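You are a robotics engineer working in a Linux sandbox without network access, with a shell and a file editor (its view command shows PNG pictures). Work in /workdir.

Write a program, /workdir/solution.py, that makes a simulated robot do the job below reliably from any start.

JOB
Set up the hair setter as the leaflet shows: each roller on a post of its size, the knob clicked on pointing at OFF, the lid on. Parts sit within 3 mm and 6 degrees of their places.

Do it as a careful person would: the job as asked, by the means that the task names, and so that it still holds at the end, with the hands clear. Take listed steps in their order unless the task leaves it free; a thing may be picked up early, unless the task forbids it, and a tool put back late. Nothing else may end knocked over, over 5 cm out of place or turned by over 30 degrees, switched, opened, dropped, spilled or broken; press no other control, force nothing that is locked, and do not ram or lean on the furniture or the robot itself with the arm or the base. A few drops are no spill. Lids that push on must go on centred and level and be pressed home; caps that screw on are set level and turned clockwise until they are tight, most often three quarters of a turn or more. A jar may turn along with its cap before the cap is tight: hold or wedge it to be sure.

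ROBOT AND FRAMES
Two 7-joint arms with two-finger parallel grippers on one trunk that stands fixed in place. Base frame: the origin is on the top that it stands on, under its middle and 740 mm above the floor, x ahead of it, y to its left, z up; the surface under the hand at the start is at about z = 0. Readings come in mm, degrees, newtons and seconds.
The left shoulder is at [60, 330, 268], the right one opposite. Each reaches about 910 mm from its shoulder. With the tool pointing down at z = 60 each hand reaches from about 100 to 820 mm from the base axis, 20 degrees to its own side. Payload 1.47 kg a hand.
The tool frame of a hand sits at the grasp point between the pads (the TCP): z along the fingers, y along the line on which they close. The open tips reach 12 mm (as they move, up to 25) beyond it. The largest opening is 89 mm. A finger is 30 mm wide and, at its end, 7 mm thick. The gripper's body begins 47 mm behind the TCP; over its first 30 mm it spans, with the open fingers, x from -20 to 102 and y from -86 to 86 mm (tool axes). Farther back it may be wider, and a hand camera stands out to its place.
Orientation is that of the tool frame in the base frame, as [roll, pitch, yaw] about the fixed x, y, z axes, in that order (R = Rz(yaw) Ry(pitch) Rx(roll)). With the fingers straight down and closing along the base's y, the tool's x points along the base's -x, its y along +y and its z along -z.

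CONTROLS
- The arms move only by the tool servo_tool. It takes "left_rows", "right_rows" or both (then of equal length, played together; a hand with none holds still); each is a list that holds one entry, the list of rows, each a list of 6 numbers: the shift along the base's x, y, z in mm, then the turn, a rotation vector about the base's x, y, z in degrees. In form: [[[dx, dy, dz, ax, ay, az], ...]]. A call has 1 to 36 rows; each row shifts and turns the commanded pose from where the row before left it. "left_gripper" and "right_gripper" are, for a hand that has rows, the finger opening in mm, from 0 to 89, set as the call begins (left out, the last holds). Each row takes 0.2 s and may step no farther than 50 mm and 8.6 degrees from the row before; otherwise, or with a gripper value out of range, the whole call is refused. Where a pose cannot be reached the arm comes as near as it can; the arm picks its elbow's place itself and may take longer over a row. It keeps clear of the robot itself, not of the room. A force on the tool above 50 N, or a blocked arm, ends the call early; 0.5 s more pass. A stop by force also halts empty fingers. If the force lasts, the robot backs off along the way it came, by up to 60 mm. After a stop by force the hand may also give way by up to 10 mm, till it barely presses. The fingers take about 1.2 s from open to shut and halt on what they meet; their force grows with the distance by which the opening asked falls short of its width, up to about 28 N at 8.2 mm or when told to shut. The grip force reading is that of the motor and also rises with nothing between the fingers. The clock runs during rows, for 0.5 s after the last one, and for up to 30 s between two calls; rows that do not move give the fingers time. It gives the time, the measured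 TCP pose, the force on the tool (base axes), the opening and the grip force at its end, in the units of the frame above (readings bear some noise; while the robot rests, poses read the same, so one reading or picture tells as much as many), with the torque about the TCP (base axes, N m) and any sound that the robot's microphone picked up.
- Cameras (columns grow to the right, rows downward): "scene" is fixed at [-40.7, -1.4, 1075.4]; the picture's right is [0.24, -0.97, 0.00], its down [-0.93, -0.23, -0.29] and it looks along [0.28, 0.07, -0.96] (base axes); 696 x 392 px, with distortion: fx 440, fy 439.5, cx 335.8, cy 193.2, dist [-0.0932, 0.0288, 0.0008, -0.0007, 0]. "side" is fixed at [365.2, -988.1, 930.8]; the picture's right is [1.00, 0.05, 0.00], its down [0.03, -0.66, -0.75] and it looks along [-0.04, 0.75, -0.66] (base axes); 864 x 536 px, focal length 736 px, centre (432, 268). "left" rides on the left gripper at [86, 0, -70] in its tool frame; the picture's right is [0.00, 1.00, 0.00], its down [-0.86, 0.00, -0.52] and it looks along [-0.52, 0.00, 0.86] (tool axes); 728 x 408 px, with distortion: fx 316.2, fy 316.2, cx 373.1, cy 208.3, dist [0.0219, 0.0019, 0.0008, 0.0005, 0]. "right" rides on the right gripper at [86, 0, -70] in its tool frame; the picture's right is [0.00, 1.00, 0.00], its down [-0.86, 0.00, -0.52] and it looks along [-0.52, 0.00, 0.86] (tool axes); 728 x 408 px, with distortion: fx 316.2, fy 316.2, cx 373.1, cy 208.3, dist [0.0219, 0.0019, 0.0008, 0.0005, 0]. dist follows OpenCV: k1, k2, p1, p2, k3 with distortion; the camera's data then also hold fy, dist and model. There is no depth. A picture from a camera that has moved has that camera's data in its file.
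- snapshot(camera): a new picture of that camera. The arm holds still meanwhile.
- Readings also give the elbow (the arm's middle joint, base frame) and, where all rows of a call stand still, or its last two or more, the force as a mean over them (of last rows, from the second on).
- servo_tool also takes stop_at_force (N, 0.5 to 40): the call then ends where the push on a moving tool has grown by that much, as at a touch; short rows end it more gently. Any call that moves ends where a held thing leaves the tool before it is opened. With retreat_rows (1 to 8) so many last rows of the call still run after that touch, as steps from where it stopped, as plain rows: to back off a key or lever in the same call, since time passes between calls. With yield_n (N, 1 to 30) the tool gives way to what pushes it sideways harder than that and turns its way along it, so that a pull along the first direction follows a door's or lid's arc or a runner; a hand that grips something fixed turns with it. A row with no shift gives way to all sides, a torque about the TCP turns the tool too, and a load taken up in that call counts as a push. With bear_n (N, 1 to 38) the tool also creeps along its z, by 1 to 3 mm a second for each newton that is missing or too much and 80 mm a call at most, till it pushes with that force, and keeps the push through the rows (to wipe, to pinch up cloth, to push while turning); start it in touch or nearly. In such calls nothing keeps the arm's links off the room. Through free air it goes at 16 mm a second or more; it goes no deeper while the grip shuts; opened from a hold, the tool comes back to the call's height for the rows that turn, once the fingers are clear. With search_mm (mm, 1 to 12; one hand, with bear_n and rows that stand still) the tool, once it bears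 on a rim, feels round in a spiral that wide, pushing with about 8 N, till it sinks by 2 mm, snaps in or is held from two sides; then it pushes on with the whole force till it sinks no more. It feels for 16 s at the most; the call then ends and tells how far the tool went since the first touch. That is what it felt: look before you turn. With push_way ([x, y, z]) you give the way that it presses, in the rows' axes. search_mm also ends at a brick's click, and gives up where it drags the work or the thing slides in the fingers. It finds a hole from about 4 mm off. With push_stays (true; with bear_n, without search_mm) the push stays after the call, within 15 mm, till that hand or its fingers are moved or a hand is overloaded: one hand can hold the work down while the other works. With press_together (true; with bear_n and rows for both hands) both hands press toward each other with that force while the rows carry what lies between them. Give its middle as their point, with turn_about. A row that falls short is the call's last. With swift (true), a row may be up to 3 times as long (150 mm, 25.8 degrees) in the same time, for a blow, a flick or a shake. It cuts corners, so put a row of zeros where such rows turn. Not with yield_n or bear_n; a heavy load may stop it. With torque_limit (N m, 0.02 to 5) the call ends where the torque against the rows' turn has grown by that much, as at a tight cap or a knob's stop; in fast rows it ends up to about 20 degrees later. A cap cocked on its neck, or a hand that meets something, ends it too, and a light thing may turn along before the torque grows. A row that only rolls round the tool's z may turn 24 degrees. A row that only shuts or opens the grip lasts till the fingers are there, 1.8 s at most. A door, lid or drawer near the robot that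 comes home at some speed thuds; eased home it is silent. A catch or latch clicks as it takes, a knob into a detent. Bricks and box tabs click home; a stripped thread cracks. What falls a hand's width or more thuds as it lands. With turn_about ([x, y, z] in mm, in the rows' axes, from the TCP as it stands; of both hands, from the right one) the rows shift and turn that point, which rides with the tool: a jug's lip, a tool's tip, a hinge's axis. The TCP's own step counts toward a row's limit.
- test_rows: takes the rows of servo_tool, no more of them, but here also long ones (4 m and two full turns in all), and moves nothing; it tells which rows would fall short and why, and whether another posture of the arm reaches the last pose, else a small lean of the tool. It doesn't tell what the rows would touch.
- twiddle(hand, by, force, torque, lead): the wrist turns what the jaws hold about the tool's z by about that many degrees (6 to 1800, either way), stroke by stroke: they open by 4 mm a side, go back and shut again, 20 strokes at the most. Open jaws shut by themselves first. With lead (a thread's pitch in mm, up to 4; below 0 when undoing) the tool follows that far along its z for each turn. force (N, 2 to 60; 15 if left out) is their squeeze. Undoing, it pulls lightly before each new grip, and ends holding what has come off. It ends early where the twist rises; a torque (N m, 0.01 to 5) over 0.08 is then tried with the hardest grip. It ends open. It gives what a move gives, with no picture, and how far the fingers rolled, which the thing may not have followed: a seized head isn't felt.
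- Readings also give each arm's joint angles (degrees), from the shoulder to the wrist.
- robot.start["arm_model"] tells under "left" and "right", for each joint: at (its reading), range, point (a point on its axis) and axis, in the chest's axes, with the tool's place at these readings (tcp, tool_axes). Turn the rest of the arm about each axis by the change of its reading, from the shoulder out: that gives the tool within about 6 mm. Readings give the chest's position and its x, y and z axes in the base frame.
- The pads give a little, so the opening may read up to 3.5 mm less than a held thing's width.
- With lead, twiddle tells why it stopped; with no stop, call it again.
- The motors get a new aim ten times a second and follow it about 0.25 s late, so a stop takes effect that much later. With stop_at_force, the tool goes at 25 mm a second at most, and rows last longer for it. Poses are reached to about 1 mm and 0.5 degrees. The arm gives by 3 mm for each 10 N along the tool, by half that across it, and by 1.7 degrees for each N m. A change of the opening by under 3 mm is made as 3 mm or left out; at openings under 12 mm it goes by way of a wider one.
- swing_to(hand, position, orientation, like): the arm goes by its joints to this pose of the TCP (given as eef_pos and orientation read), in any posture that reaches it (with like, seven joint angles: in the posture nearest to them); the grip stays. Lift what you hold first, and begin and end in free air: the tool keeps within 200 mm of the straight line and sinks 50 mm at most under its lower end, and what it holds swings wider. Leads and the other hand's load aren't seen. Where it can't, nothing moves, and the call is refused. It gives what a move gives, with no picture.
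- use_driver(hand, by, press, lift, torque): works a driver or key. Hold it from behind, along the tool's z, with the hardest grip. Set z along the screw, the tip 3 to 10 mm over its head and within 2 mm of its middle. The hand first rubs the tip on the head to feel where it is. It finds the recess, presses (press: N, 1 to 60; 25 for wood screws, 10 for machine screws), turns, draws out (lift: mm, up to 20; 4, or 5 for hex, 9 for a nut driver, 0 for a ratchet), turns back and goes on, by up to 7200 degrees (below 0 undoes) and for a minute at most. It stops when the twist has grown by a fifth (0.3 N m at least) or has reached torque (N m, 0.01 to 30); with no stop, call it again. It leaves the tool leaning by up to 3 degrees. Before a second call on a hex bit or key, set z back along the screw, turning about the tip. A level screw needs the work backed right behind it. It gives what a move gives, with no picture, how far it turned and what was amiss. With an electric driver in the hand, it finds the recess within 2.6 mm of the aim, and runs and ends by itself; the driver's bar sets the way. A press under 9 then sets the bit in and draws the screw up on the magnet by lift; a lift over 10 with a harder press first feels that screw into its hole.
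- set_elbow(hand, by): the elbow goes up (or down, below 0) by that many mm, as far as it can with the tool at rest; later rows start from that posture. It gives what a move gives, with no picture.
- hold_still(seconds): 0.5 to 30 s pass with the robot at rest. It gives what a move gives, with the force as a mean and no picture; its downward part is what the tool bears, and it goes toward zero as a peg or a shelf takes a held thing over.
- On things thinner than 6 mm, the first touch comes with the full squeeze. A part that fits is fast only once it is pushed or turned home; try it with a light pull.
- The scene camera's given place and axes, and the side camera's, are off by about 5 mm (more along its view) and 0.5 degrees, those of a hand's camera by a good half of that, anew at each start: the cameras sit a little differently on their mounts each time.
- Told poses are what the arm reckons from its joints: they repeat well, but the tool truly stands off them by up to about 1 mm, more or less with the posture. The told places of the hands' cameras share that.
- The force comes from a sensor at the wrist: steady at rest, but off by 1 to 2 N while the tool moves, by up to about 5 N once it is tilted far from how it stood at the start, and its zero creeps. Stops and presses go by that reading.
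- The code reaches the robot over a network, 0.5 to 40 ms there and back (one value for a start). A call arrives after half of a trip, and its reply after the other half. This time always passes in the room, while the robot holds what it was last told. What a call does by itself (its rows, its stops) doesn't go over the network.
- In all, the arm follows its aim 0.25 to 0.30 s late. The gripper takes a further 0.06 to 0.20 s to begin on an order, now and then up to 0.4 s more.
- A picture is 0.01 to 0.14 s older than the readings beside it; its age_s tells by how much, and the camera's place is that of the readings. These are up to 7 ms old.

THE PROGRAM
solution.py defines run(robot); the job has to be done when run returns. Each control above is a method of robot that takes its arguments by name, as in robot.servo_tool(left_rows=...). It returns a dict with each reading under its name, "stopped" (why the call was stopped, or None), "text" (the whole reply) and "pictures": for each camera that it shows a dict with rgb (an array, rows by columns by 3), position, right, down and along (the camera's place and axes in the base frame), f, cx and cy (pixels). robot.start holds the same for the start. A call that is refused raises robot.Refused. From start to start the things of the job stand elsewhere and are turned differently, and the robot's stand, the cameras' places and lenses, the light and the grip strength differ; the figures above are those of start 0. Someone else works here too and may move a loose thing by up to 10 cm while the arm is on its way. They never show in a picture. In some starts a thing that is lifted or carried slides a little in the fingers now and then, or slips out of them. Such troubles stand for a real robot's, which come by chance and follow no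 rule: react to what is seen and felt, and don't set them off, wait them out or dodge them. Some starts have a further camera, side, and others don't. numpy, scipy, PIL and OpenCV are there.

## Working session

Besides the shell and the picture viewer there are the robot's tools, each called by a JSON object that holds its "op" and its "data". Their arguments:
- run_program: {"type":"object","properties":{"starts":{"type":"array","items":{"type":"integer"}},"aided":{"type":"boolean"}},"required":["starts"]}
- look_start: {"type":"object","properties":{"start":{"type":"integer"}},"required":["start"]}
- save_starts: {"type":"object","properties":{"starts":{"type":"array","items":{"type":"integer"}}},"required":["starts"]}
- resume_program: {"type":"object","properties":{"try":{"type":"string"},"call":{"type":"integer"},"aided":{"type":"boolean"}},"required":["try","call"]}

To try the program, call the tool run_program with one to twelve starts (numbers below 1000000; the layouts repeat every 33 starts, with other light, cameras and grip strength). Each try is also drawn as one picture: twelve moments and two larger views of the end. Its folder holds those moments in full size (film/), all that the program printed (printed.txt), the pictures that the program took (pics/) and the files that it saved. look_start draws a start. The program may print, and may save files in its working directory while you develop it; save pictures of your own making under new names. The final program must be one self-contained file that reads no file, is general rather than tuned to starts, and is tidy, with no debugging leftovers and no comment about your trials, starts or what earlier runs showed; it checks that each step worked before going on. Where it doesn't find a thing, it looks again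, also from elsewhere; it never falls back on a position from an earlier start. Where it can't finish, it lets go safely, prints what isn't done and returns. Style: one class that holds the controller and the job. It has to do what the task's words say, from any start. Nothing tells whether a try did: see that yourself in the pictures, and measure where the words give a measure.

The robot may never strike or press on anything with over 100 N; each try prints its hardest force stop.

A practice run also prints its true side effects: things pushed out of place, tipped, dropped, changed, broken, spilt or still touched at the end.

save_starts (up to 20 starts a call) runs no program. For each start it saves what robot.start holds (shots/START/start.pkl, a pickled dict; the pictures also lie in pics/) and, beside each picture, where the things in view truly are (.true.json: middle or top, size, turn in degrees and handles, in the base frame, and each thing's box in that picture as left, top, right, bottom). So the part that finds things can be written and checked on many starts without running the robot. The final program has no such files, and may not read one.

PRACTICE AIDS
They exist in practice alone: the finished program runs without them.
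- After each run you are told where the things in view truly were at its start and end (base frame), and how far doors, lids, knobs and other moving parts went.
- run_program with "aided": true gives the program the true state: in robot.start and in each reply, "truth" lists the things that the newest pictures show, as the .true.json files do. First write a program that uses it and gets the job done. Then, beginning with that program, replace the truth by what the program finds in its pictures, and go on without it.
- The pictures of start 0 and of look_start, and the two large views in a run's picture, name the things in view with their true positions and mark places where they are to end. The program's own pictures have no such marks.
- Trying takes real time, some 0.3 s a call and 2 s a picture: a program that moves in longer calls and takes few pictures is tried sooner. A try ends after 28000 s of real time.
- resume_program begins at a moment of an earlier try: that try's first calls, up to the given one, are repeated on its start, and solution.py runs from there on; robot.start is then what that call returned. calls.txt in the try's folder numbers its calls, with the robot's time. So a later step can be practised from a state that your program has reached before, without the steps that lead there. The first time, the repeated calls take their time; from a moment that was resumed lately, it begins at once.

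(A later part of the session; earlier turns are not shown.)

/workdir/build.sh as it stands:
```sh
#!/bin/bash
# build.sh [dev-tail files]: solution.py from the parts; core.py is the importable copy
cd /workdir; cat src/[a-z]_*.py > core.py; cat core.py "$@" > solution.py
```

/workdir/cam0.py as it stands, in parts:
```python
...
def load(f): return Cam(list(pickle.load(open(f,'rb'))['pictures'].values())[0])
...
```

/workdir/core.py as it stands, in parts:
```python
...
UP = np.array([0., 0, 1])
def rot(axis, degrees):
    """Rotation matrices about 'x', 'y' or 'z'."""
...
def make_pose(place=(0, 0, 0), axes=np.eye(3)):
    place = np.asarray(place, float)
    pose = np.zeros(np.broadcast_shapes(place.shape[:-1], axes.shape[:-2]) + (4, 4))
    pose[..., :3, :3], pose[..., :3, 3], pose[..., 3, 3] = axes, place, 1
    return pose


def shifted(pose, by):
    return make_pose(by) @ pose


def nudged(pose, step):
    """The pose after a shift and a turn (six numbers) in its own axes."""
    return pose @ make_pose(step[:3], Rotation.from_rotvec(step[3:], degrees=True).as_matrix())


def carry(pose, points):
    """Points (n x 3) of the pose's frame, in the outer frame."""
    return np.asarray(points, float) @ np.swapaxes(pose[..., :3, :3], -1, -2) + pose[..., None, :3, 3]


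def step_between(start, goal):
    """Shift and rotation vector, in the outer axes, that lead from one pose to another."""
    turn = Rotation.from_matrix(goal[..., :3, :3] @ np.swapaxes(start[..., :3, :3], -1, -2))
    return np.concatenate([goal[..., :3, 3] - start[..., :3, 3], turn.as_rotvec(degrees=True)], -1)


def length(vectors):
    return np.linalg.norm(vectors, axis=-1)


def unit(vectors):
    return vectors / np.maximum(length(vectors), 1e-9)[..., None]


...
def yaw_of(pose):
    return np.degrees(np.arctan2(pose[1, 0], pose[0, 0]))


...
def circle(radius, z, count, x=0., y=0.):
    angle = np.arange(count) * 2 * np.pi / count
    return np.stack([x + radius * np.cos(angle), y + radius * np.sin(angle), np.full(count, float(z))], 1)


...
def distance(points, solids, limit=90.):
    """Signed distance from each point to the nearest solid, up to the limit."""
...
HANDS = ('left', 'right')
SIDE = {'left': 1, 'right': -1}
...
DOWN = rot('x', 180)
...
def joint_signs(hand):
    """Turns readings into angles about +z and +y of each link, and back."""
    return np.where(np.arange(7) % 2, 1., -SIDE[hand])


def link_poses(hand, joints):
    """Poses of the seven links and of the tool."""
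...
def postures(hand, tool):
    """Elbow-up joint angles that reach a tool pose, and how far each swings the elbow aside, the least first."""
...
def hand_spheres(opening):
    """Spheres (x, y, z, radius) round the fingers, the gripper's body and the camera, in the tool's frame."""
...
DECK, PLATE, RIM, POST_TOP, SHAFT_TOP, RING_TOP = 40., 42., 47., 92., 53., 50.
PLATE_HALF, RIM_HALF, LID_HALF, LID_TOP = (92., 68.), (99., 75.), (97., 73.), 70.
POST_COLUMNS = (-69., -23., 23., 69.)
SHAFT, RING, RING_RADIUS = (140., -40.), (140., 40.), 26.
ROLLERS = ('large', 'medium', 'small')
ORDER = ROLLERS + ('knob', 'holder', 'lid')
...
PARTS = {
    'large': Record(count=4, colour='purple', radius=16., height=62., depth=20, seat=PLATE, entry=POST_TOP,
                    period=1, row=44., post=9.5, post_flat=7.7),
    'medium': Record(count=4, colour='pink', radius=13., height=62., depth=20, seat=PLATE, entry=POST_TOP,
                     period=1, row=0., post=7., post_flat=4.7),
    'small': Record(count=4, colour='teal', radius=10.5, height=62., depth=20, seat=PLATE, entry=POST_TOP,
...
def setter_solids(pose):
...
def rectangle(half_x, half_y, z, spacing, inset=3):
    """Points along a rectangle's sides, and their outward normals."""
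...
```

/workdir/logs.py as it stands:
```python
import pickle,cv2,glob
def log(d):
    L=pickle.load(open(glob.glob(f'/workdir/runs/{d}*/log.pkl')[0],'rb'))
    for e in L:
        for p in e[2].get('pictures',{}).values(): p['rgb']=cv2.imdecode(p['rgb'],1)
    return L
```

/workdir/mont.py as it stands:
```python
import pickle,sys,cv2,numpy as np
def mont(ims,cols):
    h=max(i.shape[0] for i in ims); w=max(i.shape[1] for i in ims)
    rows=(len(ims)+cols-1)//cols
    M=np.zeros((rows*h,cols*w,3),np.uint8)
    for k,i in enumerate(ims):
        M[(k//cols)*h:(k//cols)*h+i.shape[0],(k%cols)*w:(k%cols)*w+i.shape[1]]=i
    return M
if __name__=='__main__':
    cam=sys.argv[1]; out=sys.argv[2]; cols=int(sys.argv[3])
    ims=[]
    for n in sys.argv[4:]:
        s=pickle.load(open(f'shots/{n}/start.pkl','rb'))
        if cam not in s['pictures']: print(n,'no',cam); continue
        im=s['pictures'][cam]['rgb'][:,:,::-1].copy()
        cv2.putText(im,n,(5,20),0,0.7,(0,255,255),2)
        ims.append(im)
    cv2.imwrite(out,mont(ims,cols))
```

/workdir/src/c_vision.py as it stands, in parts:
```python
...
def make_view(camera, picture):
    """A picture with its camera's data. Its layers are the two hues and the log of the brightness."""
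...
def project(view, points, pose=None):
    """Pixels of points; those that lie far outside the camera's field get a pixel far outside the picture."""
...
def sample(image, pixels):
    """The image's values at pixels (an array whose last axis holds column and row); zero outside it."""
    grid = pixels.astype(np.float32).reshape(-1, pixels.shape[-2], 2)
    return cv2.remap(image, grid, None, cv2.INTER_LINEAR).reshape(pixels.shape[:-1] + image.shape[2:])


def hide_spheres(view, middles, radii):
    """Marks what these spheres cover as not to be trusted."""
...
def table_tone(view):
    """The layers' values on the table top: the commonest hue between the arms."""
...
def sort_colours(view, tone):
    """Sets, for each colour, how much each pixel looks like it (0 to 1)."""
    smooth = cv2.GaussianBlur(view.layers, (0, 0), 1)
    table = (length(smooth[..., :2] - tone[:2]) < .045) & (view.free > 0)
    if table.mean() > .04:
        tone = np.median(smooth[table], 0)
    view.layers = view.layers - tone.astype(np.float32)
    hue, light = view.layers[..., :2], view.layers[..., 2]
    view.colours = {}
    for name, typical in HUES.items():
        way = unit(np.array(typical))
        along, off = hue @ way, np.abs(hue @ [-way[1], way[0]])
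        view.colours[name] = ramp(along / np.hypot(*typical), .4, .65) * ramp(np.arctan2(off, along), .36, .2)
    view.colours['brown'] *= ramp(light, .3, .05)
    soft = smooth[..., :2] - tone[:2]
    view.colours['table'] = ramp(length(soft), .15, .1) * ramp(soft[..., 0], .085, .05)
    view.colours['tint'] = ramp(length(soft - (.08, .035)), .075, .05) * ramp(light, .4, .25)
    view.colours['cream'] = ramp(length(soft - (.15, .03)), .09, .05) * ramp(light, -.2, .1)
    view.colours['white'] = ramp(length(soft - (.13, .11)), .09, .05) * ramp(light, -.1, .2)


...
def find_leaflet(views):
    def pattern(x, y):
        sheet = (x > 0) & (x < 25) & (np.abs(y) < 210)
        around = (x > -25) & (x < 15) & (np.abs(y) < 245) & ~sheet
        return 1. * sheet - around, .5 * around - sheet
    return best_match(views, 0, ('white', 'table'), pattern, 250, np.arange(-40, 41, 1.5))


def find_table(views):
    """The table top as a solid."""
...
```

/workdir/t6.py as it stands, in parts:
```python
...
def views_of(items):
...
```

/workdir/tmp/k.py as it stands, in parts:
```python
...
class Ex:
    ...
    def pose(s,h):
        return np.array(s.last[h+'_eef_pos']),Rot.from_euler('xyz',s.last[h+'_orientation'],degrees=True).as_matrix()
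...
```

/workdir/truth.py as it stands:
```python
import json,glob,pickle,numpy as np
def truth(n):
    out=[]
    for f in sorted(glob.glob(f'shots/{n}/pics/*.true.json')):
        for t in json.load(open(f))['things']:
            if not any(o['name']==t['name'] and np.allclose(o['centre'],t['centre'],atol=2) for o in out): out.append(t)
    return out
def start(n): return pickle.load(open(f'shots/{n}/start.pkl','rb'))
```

View /workdir/tmp/a.png

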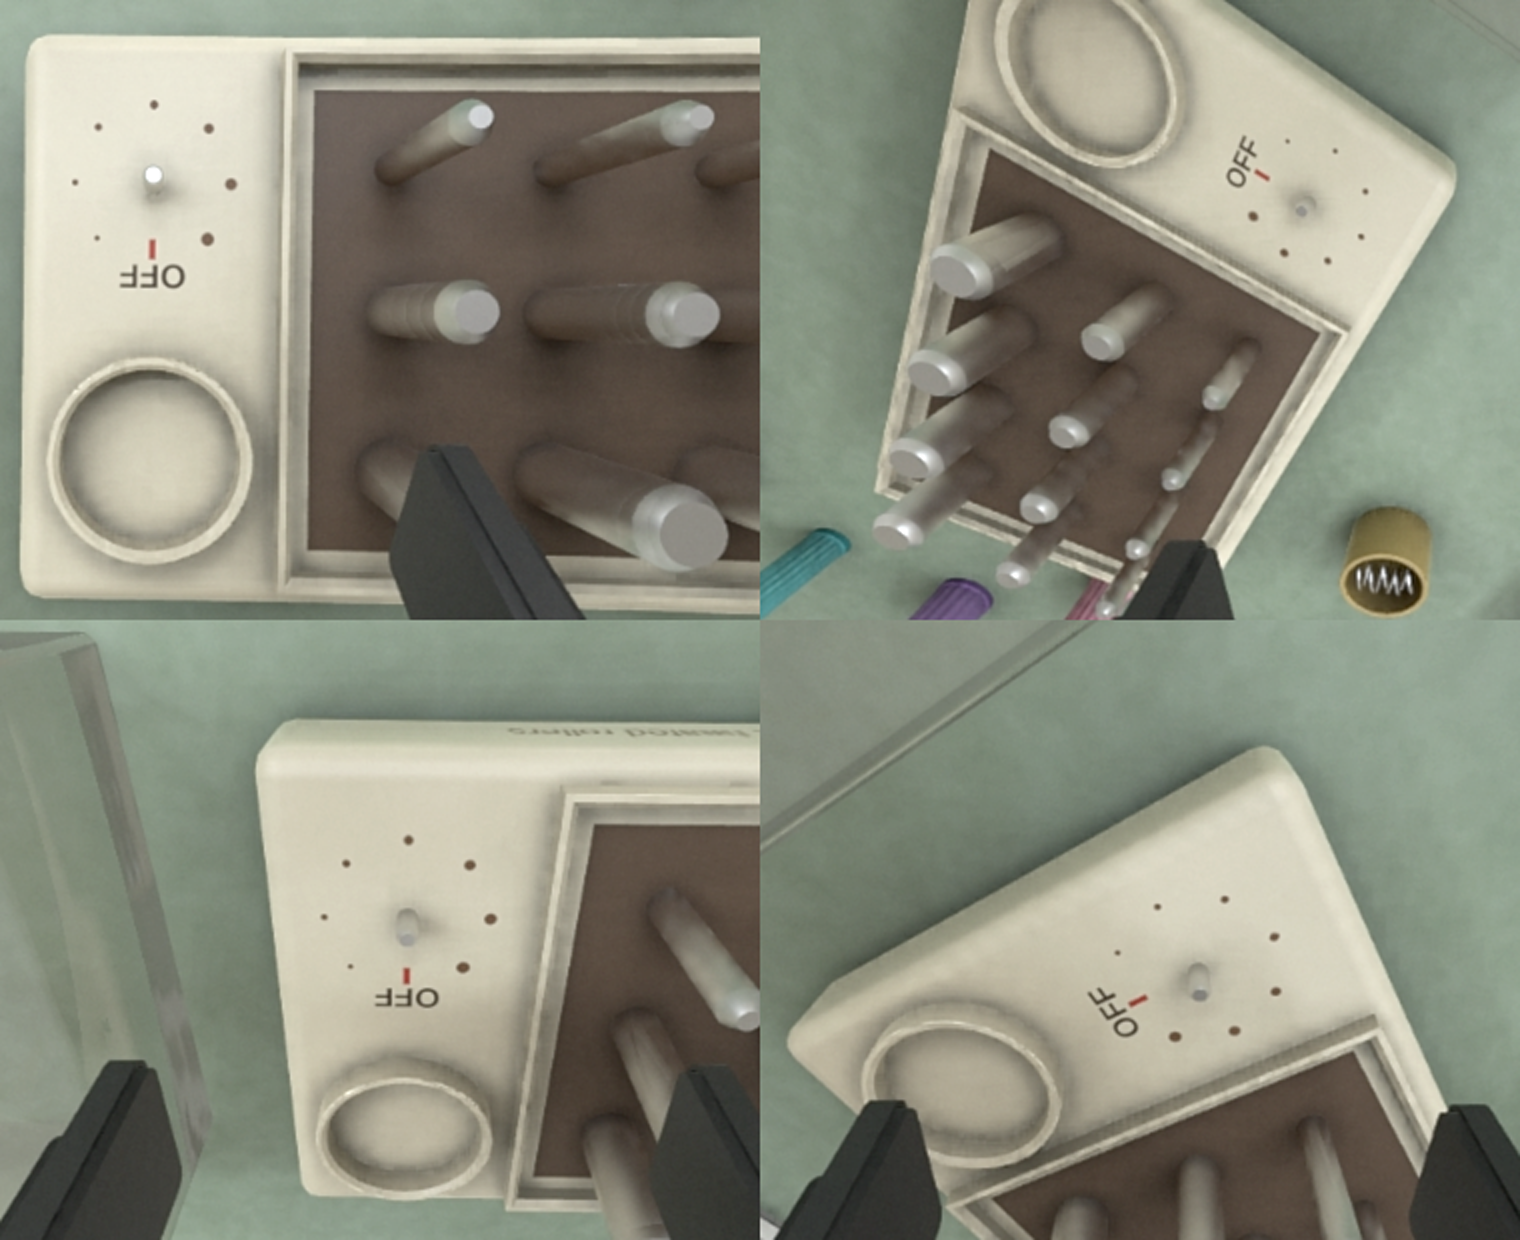

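```bash
cd /workdir && cat > tmp/v.py <<'E'
import sys; sys.path.insert(0,'.')
from t6 import *
np.set_printoptions(precision=0,suppress=True,linewidth=200)
W={}
for n in range(33):
    s=start(n); V=views_of([(c,p,s) for c,p in s['pictures'].items()])
    Lf,s2=find_leaflet(V); T=find_table(V); W[n]=(Lf,T)
    err=max(length(link_poses(h,np.array(s[h+'_joint angles'])*joint_signs(h))[7,:3,3]-s[h+'_eef_pos']) for h in HANDS)
    print(n,len(V),Lf[:2,3],round(yaw_of(Lf)),'%.2f'%s2,T.pose[:2,3],T.half[:2],np.array(s['left_eef_pos']),np.array(s['right_eef_pos']),'%.1f'%err)
pickle.dump(W,open('tmp/rooms.pkl','wb'))
CAM=make_pose([86,0,-70],np.array([[0,1,0],[-0.8572,0,-0.515],[-0.515,0,0.8572]]).T)
for h in HANDS:
    T=make_pose([300,250*SIDE[h],620],rot('z',90)@DOWN)@np.linalg.inv(CAM)
    q,a=postures(h,T); print(T[:3,3],T[:3,2]*100,q[:3],a[:3],link_poses(h,q[0])[3,:3,3])
E
python tmp/v.py
```

```text
0 4 [530. -20.] 6 0.80 [352. -42.] [402. 662.] [384. 258. 314.] [454. -88. 255.] 0.9
1 4 [485. -30.] 2 0.82 [330. -24.] [406. 678.] [415. 204. 322.] [453. -95. 260.] 0.4
2 4 [-75. 440.] 32 0.39 [ 451. -299.] [470. 769.] [455. -84. 283.] [ 373. -426.  352.] 0.9
3 4 [530.  65.] 5 0.80 [340.  56.] [407. 670.] [380. 264. 333.] [463.  -8. 319.] 0.7
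4 4 [525. 105.] -4 0.61 [356.  25.] [405. 676.] [428. 319. 270.] [ 434. -330.  270.] 0.9
5 4 [565. 275.] -6 0.73 [388. 246.] [409. 678.] [318. 476. 366.] [386.  62. 318.] 0.5
6 4 [470. -75.] 4 0.89 [287. -76.] [399. 672.] [343. 187. 336.] [ 358. -159.  327.] 0.5
7 3 [ 520. -125.] 5 0.69 [ 332. -145.] [416. 678.] [526.  14. 281.] [ 376. -270.  346.] 0.9
8 4 [ 495. -180.] 2 0.79 [ 332. -125.] [404. 670.] [368. 132. 306.] [ 377. -268.  316.] 0.6
9 4 [475. 255.] 2 0.78 [312. 271.] [404. 670.] [ 67. 730. 332.] [390.  40. 360.] 0.5
10 4 [ 500. -260.] -4 0.46 [ 341. -237.] [407. 666.] [384. -75. 349.] [ 366. -456.  354.] 0.4
11 4 [495. -10.] 2 0.85 [345. -85.] [406. 664.] [375. 112. 324.] [ 421. -192.  306.] 0.2
12 4 [515.   5.] 6 0.83 [343. -36.] [404. 673.] [442. 260. 288.] [ 369. -128.  307.] 0.4
13 4 [ 525. -180.] 0 0.82 [359. -85.] [405. 681.] [428. 176. 292.] [ 327. -215.  362.] 0.3
14 4 [540. -85.] 4 0.86 [ 342. -139.] [404. 672.] [390.  43. 288.] [ 417. -333.  264.] 0.5
15 4 [545. 125.] -2 0.78 [356.   8.] [401. 660.] [381. 320. 326.] [522. -18. 272.] 0.8
16 4 [460. -35.] 4 0.74 [377. -48.] [404. 676.] [225. 573. 309.] [379. -98. 341.] 0.6
17 4 [510.  50.] 2 0.69 [336. -10.] [408. 675.] [406. 222. 327.] [ 362. -148.  354.] 0.3
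18 4 [495. -70.] 10 0.87 [347. -84.] [405. 670.] [370. 129. 310.] [ 422. -188.  273.] 0.6
19 4 [ 495. -200.] 2 0.88 [ 310. -158.] [410. 672.] [463. -12. 281.] [ 446. -445.  257.] 0.3
20 4 [515.  40.] 18 0.82 [362.   5.] [404. 673.] [489. 352. 358.] [390. -36. 304.] 0.5
21 4 [  50. -845.] 18 0.57 [337. 284.] [409. 703.] [ 68. 730. 275.] [462.  22. 321.] 0.8
22 4 [ 515. -105.] 0 0.69 [ 362. -134.] [408. 677.] [383.  81. 297.] [ 377. -269.  310.] 0.6
23 4 [505. -35.] 0 0.86 [333. -42.] [405. 671.] [443. 299. 311.] [386. -66. 338.] 0.7
24 4 [525. -70.] 2 0.84 [ 372. -184.] [408. 673.] [492.  88. 363.] [ 428. -345.  310.] 0.8
25 4 [475.  75.] -12 0.75 [321. -11.] [409. 679.] [461. 445. 278.] [463.   6. 365.] 0.7
26 4 [520. -45.] -6 0.73 [326.   7.] [404. 674.] [464. 329. 358.] [388. -50. 294.] 0.4
27 4 [505.  70.] -2 0.82 [356. -36.] [404. 674.] [409. 217. 307.] [ 443. -133.  273.] 0.4
28 4 [ 540. -115.] 4 0.73 [ 375. -148.] [404. 669.] [319.  30. 366.] [ 426. -322.  268.] 0.7
29 4 [525.  35.] 4 0.78 [355.  14.] [407. 673.] [389. 345. 349.] [388. -50. 287.] 0.5
30 4 [540.   0.] -10 0.68 [364.  -2.] [404. 665.] [346. 183. 331.] [379. -96. 303.] 0.5
31 4 [530.  60.] -4 0.74 [353.  36.] [407. 671.] [462. 444. 279.] [390. -32. 296.] 1.2
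32 4 [515. 130.] -1 0.82 [340.  60.] [410. 671.] [354. 366. 323.] [463.   7. 324.] 0.5
[338. 250. 516.] [-51.   0. -86.] [[ -20.    2.   10.   65.   -9.  144.  165.]
 [  63.   10.  -85.   65.   -4.  142.  153.]
 [-118.  -20.   83.   65.    1.  142.  141.]] [ 1. 18. 36.] [122. 318. 559.]
[ 338. -250.  516.] [-51.   0. -86.] [[  20.    2.  -10.   65.    9.  144. -165.]
 [ -63.   10.   85.   65.    4.  142. -153.]
 [ 118.  -20.  -83.   65.   -1.  142. -141.]] [ 1. 18. 36.] [ 122. -318.  559.]
```

```bash
cd /workdir && cat > src/d_fit.py <<'E'
# ---------------------------------------------------------------- fitting shapes to edges
#
# An edge point is a row of twelve numbers: its place, the way along the edge, the way out of the shape, and the
# weights of a view's three channels whose sum drops by about 1 on that way out.


def edge_points(points, along, out, contrast):
    return np.concatenate(np.broadcast_arrays(points, along, out, np.array(contrast, float)), -1)


def line_edges(start, end, spacing, out, contrast):
    start, end = np.array(start, float), np.array(end, float)
    return edge_points(np.linspace(start, end, int(length(end - start) / spacing) + 2), end - start, out, contrast)


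def ring_edges(radius, z, count, contrast, x=0., y=0.):
    out = circle(1, 0, count)
    return edge_points(circle(radius, z, count, x, y), np.cross(UP, out), out, contrast)


def frame_edges(half_x, half_y, z, spacing, contrast):
    points, out = rectangle(half_x, half_y, z, spacing)
    return edge_points(points, np.cross(UP, out), out, contrast)


def grazing_normals(eye, radius):
    """A circle's two normals at which the lines of sight from the eye graze it."""
    aside = np.arccos(min(1, radius / max(length(eye), 1e-6)))
    angles = np.arctan2(eye[1], eye[0]) + np.array([aside, -aside])
    return np.stack([np.cos(angles), np.sin(angles)], 1) if aside > .3 else []


def cylinder_edges(eye, radius, low, high, contrast, spacing=3.):
    """The outline of an upright cylinder as the eye sees it."""
    found = []
    for z, end_shows in ((low, eye[2] < low), (high, eye[2] > high)):
        ring = ring_edges(radius, z, int(2 * np.pi * radius / spacing), contrast)
        found.append(ring[(ring[:, 6:8] @ eye[:2] > radius) != end_shows])
    for x, y in grazing_normals(eye[:2], radius):
        found.append(line_edges((radius * x, radius * y, low + 1), (radius * x, radius * y, high - 1), 1.5 * spacing,
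                                (x, y, 0), contrast))
    return np.concatenate(found)


def box_edges(eye, low, high, rounding, contrast, spacing=6.):
    """The outline of a box with rounded edges as the eye sees it."""
    corners = np.array([low, high], float) + [[rounding], [-rounding]]
    found = []
    for axis, first, second in product(range(3), (0, 1), (0, 1)):
        across = [(axis + 1) % 3, (axis + 2) % 3]
        corner = corners[(first, second), across]
        for normal in grazing_normals(eye[across] - corner, rounding):
            if (normal * [first - .5, second - .5] >= 0).all():
                ends, out = corners + [[3], [-3]], np.zeros(3)
                ends[:, across], out[across] = corner + rounding * normal, normal
                found.append(line_edges(*ends, spacing, out, contrast))
    return np.concatenate(found)


def in_sight(view, points, solids):
    """Whether no solid stands between the points and the camera."""
    ray = points[:, None] + unit(view.pose[:3, 3] - points)[:, None] * np.geomspace(4, 150, 26)[:, None]
    return (distance(ray, solids, 5) > np.linspace(0, 2, 26)).all(1)


def edge_responses(view, pose, shape, screens, reach):
    """Looks across each edge point of a shape in steps of half a pixel, up to the reach in pixels.

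    Gives the drop at each step, and by how many pixels a shift and turn of the pose moves each point."""
    edges = shape(view, carry(np.linalg.inv(pose), [view.pose[:3, 3]])[0])
    edges = edges[in_sight(view, carry(pose, edges[:, :3]), screens)]
    if not len(edges):
        return np.zeros((0, 4 * reach + 1)), np.zeros((0, 6))
    sight = (carry(pose, edges[:, :3]) - view.pose[:3, 3]) @ pose[:3, :3]
    normal = unit(np.cross(edges[:, 3:6], sight))
    normal *= np.sign((normal * edges[:, 6:9]).sum(1))[:, None]
    pixel = length(sight)[:, None] / view.lens[0, 0]
    steps = np.arange(-reach - 1, reach + 1.1, .5)[:, None]
    pixels = project(view, carry(pose, edges[:, None, :3] + (normal * pixel)[:, None] * steps))
    values = np.einsum('nsk,nk->ns', sample(view.channels, pixels), edges[:, 9:])
    free = sample(view.free, pixels) > .99
    drops = (values[:, :-4] - values[:, 4:]) * (free[:, :-4] & free[:, 4:])
    shown = free[:, 2 * reach:2 * reach + 5].all(1)
    return drops[shown], (np.c_[normal, np.radians(np.cross(edges[:, :3], normal))] / pixel)[shown]


def all_responses(views, pose, shape, screens, reach):
    return map(np.concatenate, zip(*[edge_responses(view, pose, shape, screens, reach) for view in views]))


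def search_level(views, pose, shape, screens, shift, turn):
    """The pose, within a shift along the pose's x and y and a turn about its z, whose edges fit best."""
    reach = 36
    drops, motion = all_responses(views, pose, shape, screens, reach)
    if not len(drops):
        return pose
    scores = cv2.blur(np.tanh(2 * drops).astype(np.float32), (3, 1))
    shifts = np.arange(-shift, shift + .1, 1.)
    steps = np.array(list(product(shifts, shifts, [0], [0], [0], np.arange(-turn, turn + .1, .5))))
    columns = np.clip(np.rint(2 * (steps @ motion.T + reach)).astype(int), 0, 4 * reach)
    return nudged(pose, steps[scores[np.arange(len(scores)), columns].sum(1).argmax()])


def fit_shape(views, guess, shape, screens, spread):
    """Fits a shape's pose to the edges near it. The spread tells how far the guess may be off in its six ways.

    Gives the pose, the share and the number of edge points that fit, and how unsure each of the six numbers is."""
    total, firmness = np.zeros(6), np.diag(1 / np.square(spread))
    for tolerance in (3, 2, 1.4, 1, .8):
        reach = int(2 * tolerance + 2)
        drops, motion = all_responses(views, nudged(guess, total), shape, screens, reach)
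        before, here, after = drops[:, :-2], drops[:, 1:-1], drops[:, 2:]
        offsets = np.arange(.5 - reach, reach, .5) + (after - before) / np.maximum(2 * here - before - after, 1e-6) / 4
        strength = np.tanh(2 * here) * ((here >= before) & (here > after) & (here > .15))
        step, rows = np.zeros(6), np.arange(len(drops))
        for _ in range(4):
            trust = strength / (1 + ((offsets - (motion @ step)[:, None]) / (1.5 * tolerance)) ** 2) ** 2
            best = trust.argmax(1)
            weighted = motion * trust[rows, best][:, None]
            normal = weighted.T @ motion + firmness
            step = np.linalg.solve(normal, weighted.T @ offsets[rows, best] - firmness @ total)
        total += step
    fits = (np.abs(offsets[rows, best] - motion @ step) < 1.2) & (strength[rows, best] > 0)
    return Record(pose=nudged(guess, total), share=fits.sum() / max(len(fits), 1), count=fits.sum(),
                  doubt=np.sqrt(np.linalg.inv(normal).diagonal()))


def setter_shape(view, eye):
    dark, bright = (0, 0, -5), (0, 0, 5)
    found = [frame_edges(*PLATE_HALF, PLATE, 3, dark), box_edges(eye, BODY_LOW, BODY_HIGH, ROUNDING, (10, 0, 0)),
             ring_edges(RING_RADIUS, RING_TOP, 30, dark, *RING), frame_edges(*RIM_HALF, RIM, 9, dark),
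             ring_edges(RING_RADIUS + WALL, RING_TOP, 30, bright, *RING),
             frame_edges(*np.add(RIM_HALF, WALL), RIM, 9, bright)]
    for k, (x, y, _) in enumerate(np.roll(circle(DIAL_RADIUS, 0, 8, *SHAFT)[::-1], 2, 0)[:7]):
        found.append(ring_edges(1.2 + .13 * k, DECK, 8, dark, x, y))
    for kind, column in product(ROLLERS, POST_COLUMNS):
        ring = ring_edges(PARTS[kind].post_flat, POST_TOP, 12, (-4, 8, 2), column, PARTS[kind].row)
        found.append(ring[(ring[:, 6:9] * unit(eye - ring[:, :3])).sum(1) < -.25])
    return np.concatenate(found)


E
python - <<'E'
s=open('src/b_things.py').read()
s=s.replace("ROLLERS = (","BODY_LOW, BODY_HIGH, ROUNDING, WALL, DIAL_RADIUS = (-102., -85., 0.), (180., 85., 40.), 6., 2.5, 23.\nROLLERS = (",1)
open('src/b_things.py','w').write(s)
s=open('src/c_vision.py').read()
s=s.replace("""    hue, light = view.layers[..., :2], view.layers[..., 2]
""","""    hue, light = view.layers[..., :2], view.layers[..., 2]
    green = np.exp(light - hue.sum(-1) / 3)
    red, blue = green * np.exp(np.moveaxis(hue, -1, 0))
    view.channels = cv2.merge([red - green, blue - green, (red + green + blue) / 3])
""")
open('src/c_vision.py','w').write(s)
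E
./build.sh
cat > dv.py <<'E'
from core import *
import core,pickle
from mont import mont
np.set_printoptions(precision=2,suppress=True,linewidth=200)
def tpose(t):
    R=rot('z',t['yaw']); c=np.array(t['centre'],float); c[2]=t['foot_top_z'][0]
    P=make_pose(c,R)
    return P@make_pose([-40,0,0]) if 'base' in t['name'] else P
KIND={'large roller':'large','medium roller':'medium','small roller':'small','clip holder':'holder','setter lid':'lid','heat knob':'knob'}
def overlay(v,items,z=2,box=None,gain=1.4):
    im=cv2.resize(np.clip(v.rgb[:,:,::-1]*gain,0,255).astype(np.uint8),None,fx=z,fy=z,interpolation=cv2.INTER_CUBIC); al=[]
    for pose,shape,screens in items:
        e=shape(v,carry(np.linalg.inv(pose),[v.pose[:3,3]])[0]); P=carry(pose,e[:,:3]); ok=in_sight(v,P,screens); uv=project(v,P)
        ok&=sample(v.free,uv)>.99
        for p in uv[ok]: cv2.circle(im,tuple(((p+.5)*z*16-8).astype(int)),14,(0,0,255),-1,cv2.LINE_AA,4); al.append(p)
    if box is not None and al:
        c=((np.min(al,0)+np.max(al,0))/2*z).astype(int); x=int(np.clip(c[0]-box[0]//2,0,im.shape[1]-box[0])); y=int(np.clip(c[1]-box[1]//2,0,im.shape[0]-box[1])); im=im[y:y+box[1],x:x+box[0]]
    return im
E
cat > tmp/v.py <<'E'
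import sys; sys.path.insert(0,'.')
from dv import *; from truth import *
import time
B=tpose(truth(0)[0]); ims=[]
for n in 'base0 base1 base2 base3 base4 base5 clip0 knob0 lid0'.split():
    v=make_view('right',pickle.load(open(f'runs/003_start0/{n}.pkl','rb'))['pictures']['right'])
    if n=='base0': tone=table_tone(v)
    sort_colours(v,tone); t=time.time()
    g=nudged(B,[4,-3,0,0,0,1]); g=search_level([v],g,setter_shape,[],8,2)
    f=fit_shape([v],g,setter_shape,setter_solids(g)[1:],[3,3,3,.5,.5,1])
    print(n,step_between(B,f.pose),round(f.share,2),f.count,f.doubt,round(time.time()-t,2))
    if n in('base3','knob0','base4','base0'): ims.append(overlay(v,[(f.pose,setter_shape,setter_solids(f.pose)[1:])],2,(760,620)))
cv2.imwrite('tmp/a.png',mont(ims,2))
E
python tmp/v.py
```

```text
base0 [ 1.32 -1.85 -0.74  0.34  0.06  0.43] 0.85 480 [0.09 0.16 0.22 0.12 0.13 0.07] 0.1
base1 [ 0.73 -1.38  0.19  0.55  0.8   0.05] 0.79 484 [0.09 0.12 0.19 0.22 0.13 0.05] 0.09
base2 [ 0.76 -1.38  0.86  0.2   0.39  0.1 ] 0.74 439 [0.09 0.09 0.14 0.15 0.1  0.05] 0.09
base3 [ 2.7  -2.08 -0.02  0.11 -0.48  0.02] 0.58 288 [0.14 0.11 0.22 0.17 0.14 0.05] 0.08
base4 [ 2.63 -1.57  0.    0.22  0.01  0.48] 0.74 324 [0.12 0.17 0.23 0.1  0.11 0.07] 0.09
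base5 [-0.17 -1.65 -1.92 -1.2   0.18 -0.06] 0.47 214 [0.25 0.27 0.36 0.14 0.18 0.1 ] 0.08
clip0 [ 0.37 -1.8  -2.78  0.21 -0.11  0.63] 0.86 456 [0.12 0.29 0.26 0.14 0.13 0.1 ] 0.1
knob0 [-2.72 -3.96 -1.35 -0.33 -0.12  0.26] 0.7 380 [0.25 0.18 0.27 0.18 0.11 0.07] 0.09
lid0 [ 3.37 -0.87 -1.55 -0.8   0.2  -0.02] 0.83 292 [0.42 0.42 0.6  0.18 0.25 0.15] 0.08
```

View /workdir/tmp/a.png

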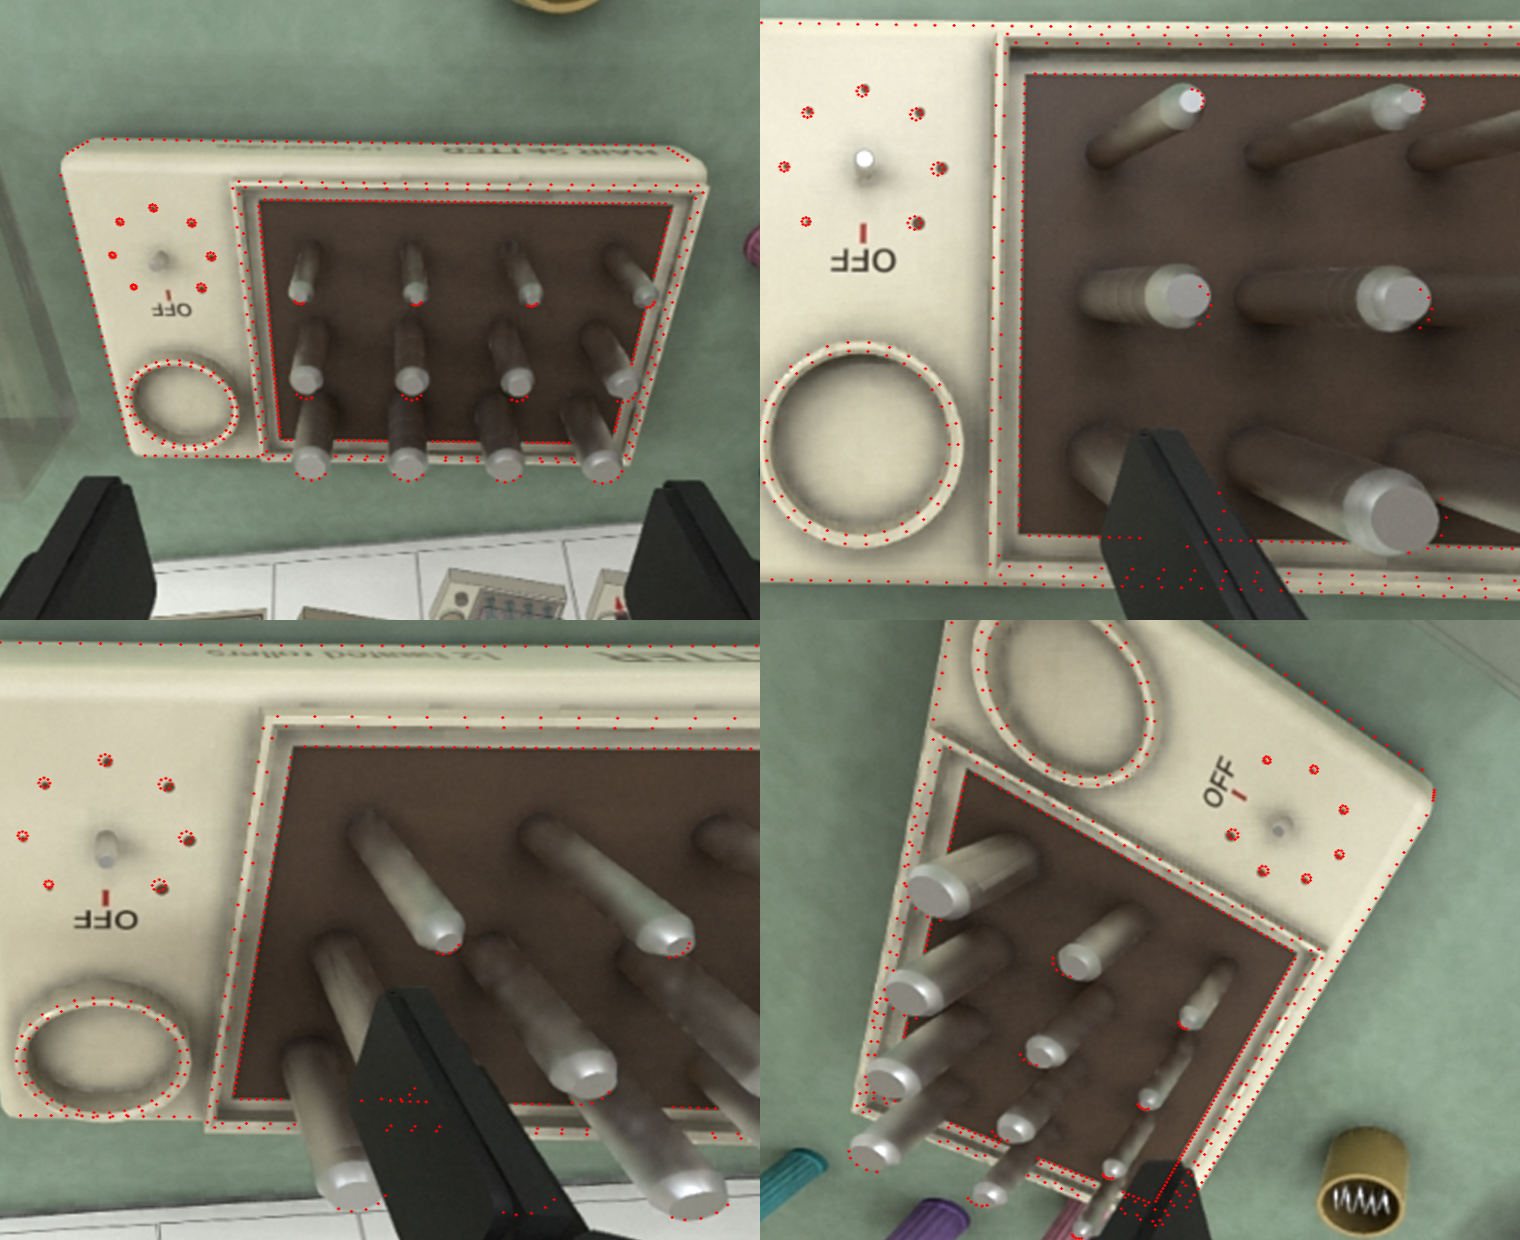

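```bash
cd /workdir && cat > bundle.py <<'E'
from dv import *
def bundle(V,poses,make,P,fixed,screens,rounds=(3,2,2,1.4,1,1,.8,.8),loose=[.4,.4,.4,.12,.12,.12],show=True):
    """V: views with .key (object instance) and .cam (mount id); poses: dict key->pose; make(P)->shape"""
    names=[k for k in P if k not in fixed]; keys=list(poses); cams=sorted({v.cam for v in V})
    mount={c:np.zeros(6) for c in cams}; own=np.zeros((len(V),6))
    for v in V:
        if not hasattr(v,'raw'): v.raw=v.pose.copy()
    n=len(names); o1=n; o2=o1+6*len(keys); o3=o2+6*len(cams); N=o3+6*len(V); P0=dict(P)
    for tol in rounds:
        H=np.zeros((N,N)); g=np.zeros(N); res=[]
        for i,v in enumerate(V):
            v.pose=nudged(v.raw,mount[v.cam]+own[i]); pose=poses[v.key]; eye=carry(np.linalg.inv(pose),[v.pose[:3,3]])[0]
            e=make(P)(v,eye); W=carry(pose,e[:,:3]); ok=in_sight(v,W,screens(v,pose))
            D=[]
            for k in names:
                e2=make({**P,k:P[k]+1e-5})(v,eye); D.append((e2-e)[:,:3]/1e-5 if e2.shape==e.shape else 0*e[:,:3])
            sight=e[:,:3]-eye; nr=unit(np.cross(e[:,3:6],sight)); nr*=np.sign((nr*e[:,6:9]).sum(1))[:,None]; px=length(sight)[:,None]/v.lens[0,0]
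            reach=int(2*tol+2); steps=np.arange(-reach-1,reach+1.1,.5)[:,None]
            pix=project(v,carry(pose,e[:,None,:3]+(nr*px)[:,None]*steps)); val=np.einsum('nsk,nk->ns',sample(v.channels,pix),e[:,9:]); ok&=(sample(v.free,pix)>.99).all(1)
            d=val[:,:-4]-val[:,4:]; b,h,a=d[:,:-2],d[:,1:-1],d[:,2:]
            off=np.arange(.5-reach,reach,.5)+(a-b)/np.maximum(2*h-b-a,1e-6)/4; st=np.tanh(2*h)*((h>=b)&(h>a)&(h>.15))
            tr=st/(1+(off/(1.5*tol))**2)**2; j=tr.argmax(1); r=np.arange(len(e)); w=tr[r,j]*ok; y=np.where(w>0,off[r,j],0)
            nc=nr@pose[:3,:3].T@v.pose[:3,:3]; pc=carry(np.linalg.inv(v.pose),W); Jc=-np.c_[nc,np.radians(np.cross(pc,nc))]
            J=np.c_[np.array([(x*nr).sum(1) for x in D]).reshape(n,len(e)).T,nr,np.radians(np.cross(e[:,:3],nr)),Jc,Jc]/px
            idx=np.r_[0:n,o1+6*keys.index(v.key)+np.arange(6),o2+6*cams.index(v.cam)+np.arange(6),o3+6*i+np.arange(6)]
            H[np.ix_(idx,idx)]+=(J*w[:,None]).T@J*4; g[idx]+=(J*w[:,None]).T@y*4; res.append(((np.abs(y)<.6)&(w>0)).sum()/max(ok.sum(),1))
        pr=1/np.r_[np.full(n,3.),np.tile([50,50,.3,.05,.05,10],len(keys)),np.tile([2.5]*3+[.3]*3,len(cams)),np.tile(loose,len(V))]**2
        cur=np.r_[[P[k]-P0[k] for k in names],np.concatenate([np.r_[0,0,poses[k][2,3],step_between(np.eye(4),make_pose(axes=rot('z',-yaw_of(poses[k])))@poses[k])[3:5],0] for k in keys]),np.concatenate([mount[c] for c in cams]),own.ravel()]
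        C=np.linalg.inv(H+np.diag(pr)); x=C@(g-pr*cur)
        for k,dx in zip(names,x): P[k]+=dx
        for i,k in enumerate(keys): poses[k]=nudged(poses[k],x[o1+6*i:o1+6*i+6])
        for i,c in enumerate(cams): mount[c]+=x[o2+6*i:o2+6*i+6]
        own+=x[o3:].reshape(-1,6)
    for i,v in enumerate(V): v.pose=nudged(v.raw,mount[v.cam]+own[i])
    if show:
        print(' '.join(f'{k}={P[k]:.2f}({np.sqrt(C[i,i]):.2f})' for i,k in enumerate(names))); print('share',np.percentile(res,[0,50,100]),'own rms',np.sqrt((own**2).mean(0)))
        for i,c in enumerate(cams): print(c,mount[c],np.sqrt(C.diagonal()[o2+6*i:o2+6*i+6]))
    return mount,own
def make_setter(p):
    p=Record(**p)
    def shape(view,eye):
        dark,bright=(0,0,-5),(0,0,5)
        f=[frame_edges(p.px,p.py,p.pz,3,dark),box_edges(eye,(p.x0,-p.y,p.z0),(p.x1,p.y,p.z1),p.rnd,(10,0,0)),ring_edges(p.ri,p.rz,30,dark,p.rx,p.ry),ring_edges(p.ro,p.rz,30,bright,p.rx,p.ry),
           frame_edges(p.ix,p.iy,p.rim,9,dark),frame_edges(p.ox,p.oy,p.rim,9,bright)]
        for k,(x,y,_) in enumerate(np.roll(circle(p.dr,0,8,p.sx,p.sy)[::-1],2,0)[:7]): f.append(ring_edges(p.d0+p.d1*k,p.dz,8,dark,x,y))
        for (r,y),c in product(((p.lr,p.ly),(p.mr,p.my),(p.sr,p.smy)),(-1.5,-.5,.5,1.5)):
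            ring=ring_edges(r,p.top,16,(-4,8,2),p.cx+c*p.pitch,y); f.append(ring[(ring[:,6:9]*unit(eye-ring[:,:3])).sum(1)<-.2])
        return np.concatenate(f)
    return shape
PS=dict(px=92.01,py=68.01,pz=42,x0=-102.01,x1=180,y=85.01,z0=0,z1=40.01,rnd=6,ri=26,ro=28.5,rz=50,rx=140,ry=40,ix=99.01,iy=75,ox=101.5,oy=77.5,rim=47,dr=23,sx=140,sy=-40,d0=1.2,d1=.13,dz=40,lr=7.7,ly=44,mr=4.7,my=-2,sr=2.5,smy=-44,top=92,cx=0,pitch=46)
E
cat > tmp/v.py <<'E'
import sys; sys.path.insert(0,'.')
from bundle import *; from truth import *
B=tpose(truth(0)[0]); V=[]
CAM=make_pose([86,0,-70],np.array([[0,1,0],[-0.8572,0,-0.515],[-0.515,0,0.8572]]).T)
for n in 'base0 base1 base2 base3 base4 base5 clip0 clip1 knob0 lid0 lid1 mid'.split():
    v=make_view('right',pickle.load(open(f'runs/003_start0/{n}.pkl','rb'))['pictures']['right'])
    if n=='base0': tone=table_tone(v)
    hs=hand_spheres(89); hide_spheres(v,carry(v.pose@np.linalg.inv(CAM),hs[:,:3]),hs[:,3]+2)
    sort_colours(v,tone); v.key=0; v.cam='r'; V.append(v)
poses={0:shifted(B,[0,-1.5,0])}; sc=lambda v,p:setter_solids(p)[1:]
bundle(V,poses,make_setter,PS,[],sc,rounds=(5,4,3,2,2,1.4,1,1,.8,.8))
cv2.imwrite('tmp/a.png',mont([overlay(V[i],[(poses[0],make_setter(PS),sc(0,poses[0]))],2,(760,500)) for i in (3,4,5,6)],2))
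E
python tmp/v.py
```

```text
px=91.90(0.11) py=67.86(0.08) pz=41.86(0.60) x0=-103.47(0.29) x1=178.44(0.22) y=85.96(0.12) z0=3.23(0.63) z1=41.74(0.63) rnd=7.74(0.31) ri=25.71(0.04) ro=29.04(0.05) rz=50.86(0.60) rx=139.12(0.17) ry=39.80(0.07) ix=99.67(0.13) iy=75.83(0.10) ox=102.11(0.13) oy=78.30(0.10) rim=48.73(0.60) dr=23.05(0.04) sx=139.02(0.17) sy=-39.99(0.06) d0=0.85(0.03) d1=0.14(0.01) dz=42.28(0.60) lr=7.40(0.10) ly=44.37(0.13) mr=4.99(0.07) my=-2.98(0.08) sr=2.73(0.06) smy=-44.91(0.09) top=91.65(0.61) cx=0.03(0.07) pitch=45.94(0.06)
share [0.89 0.91 0.94] own rms [0.13 0.14 0.13 0.04 0.04 0.03]
r [-1.72 -3.18 -0.69 -0.35 -0.14 -0.25] [0.2  0.32 0.59 0.05 0.05 0.07]
```

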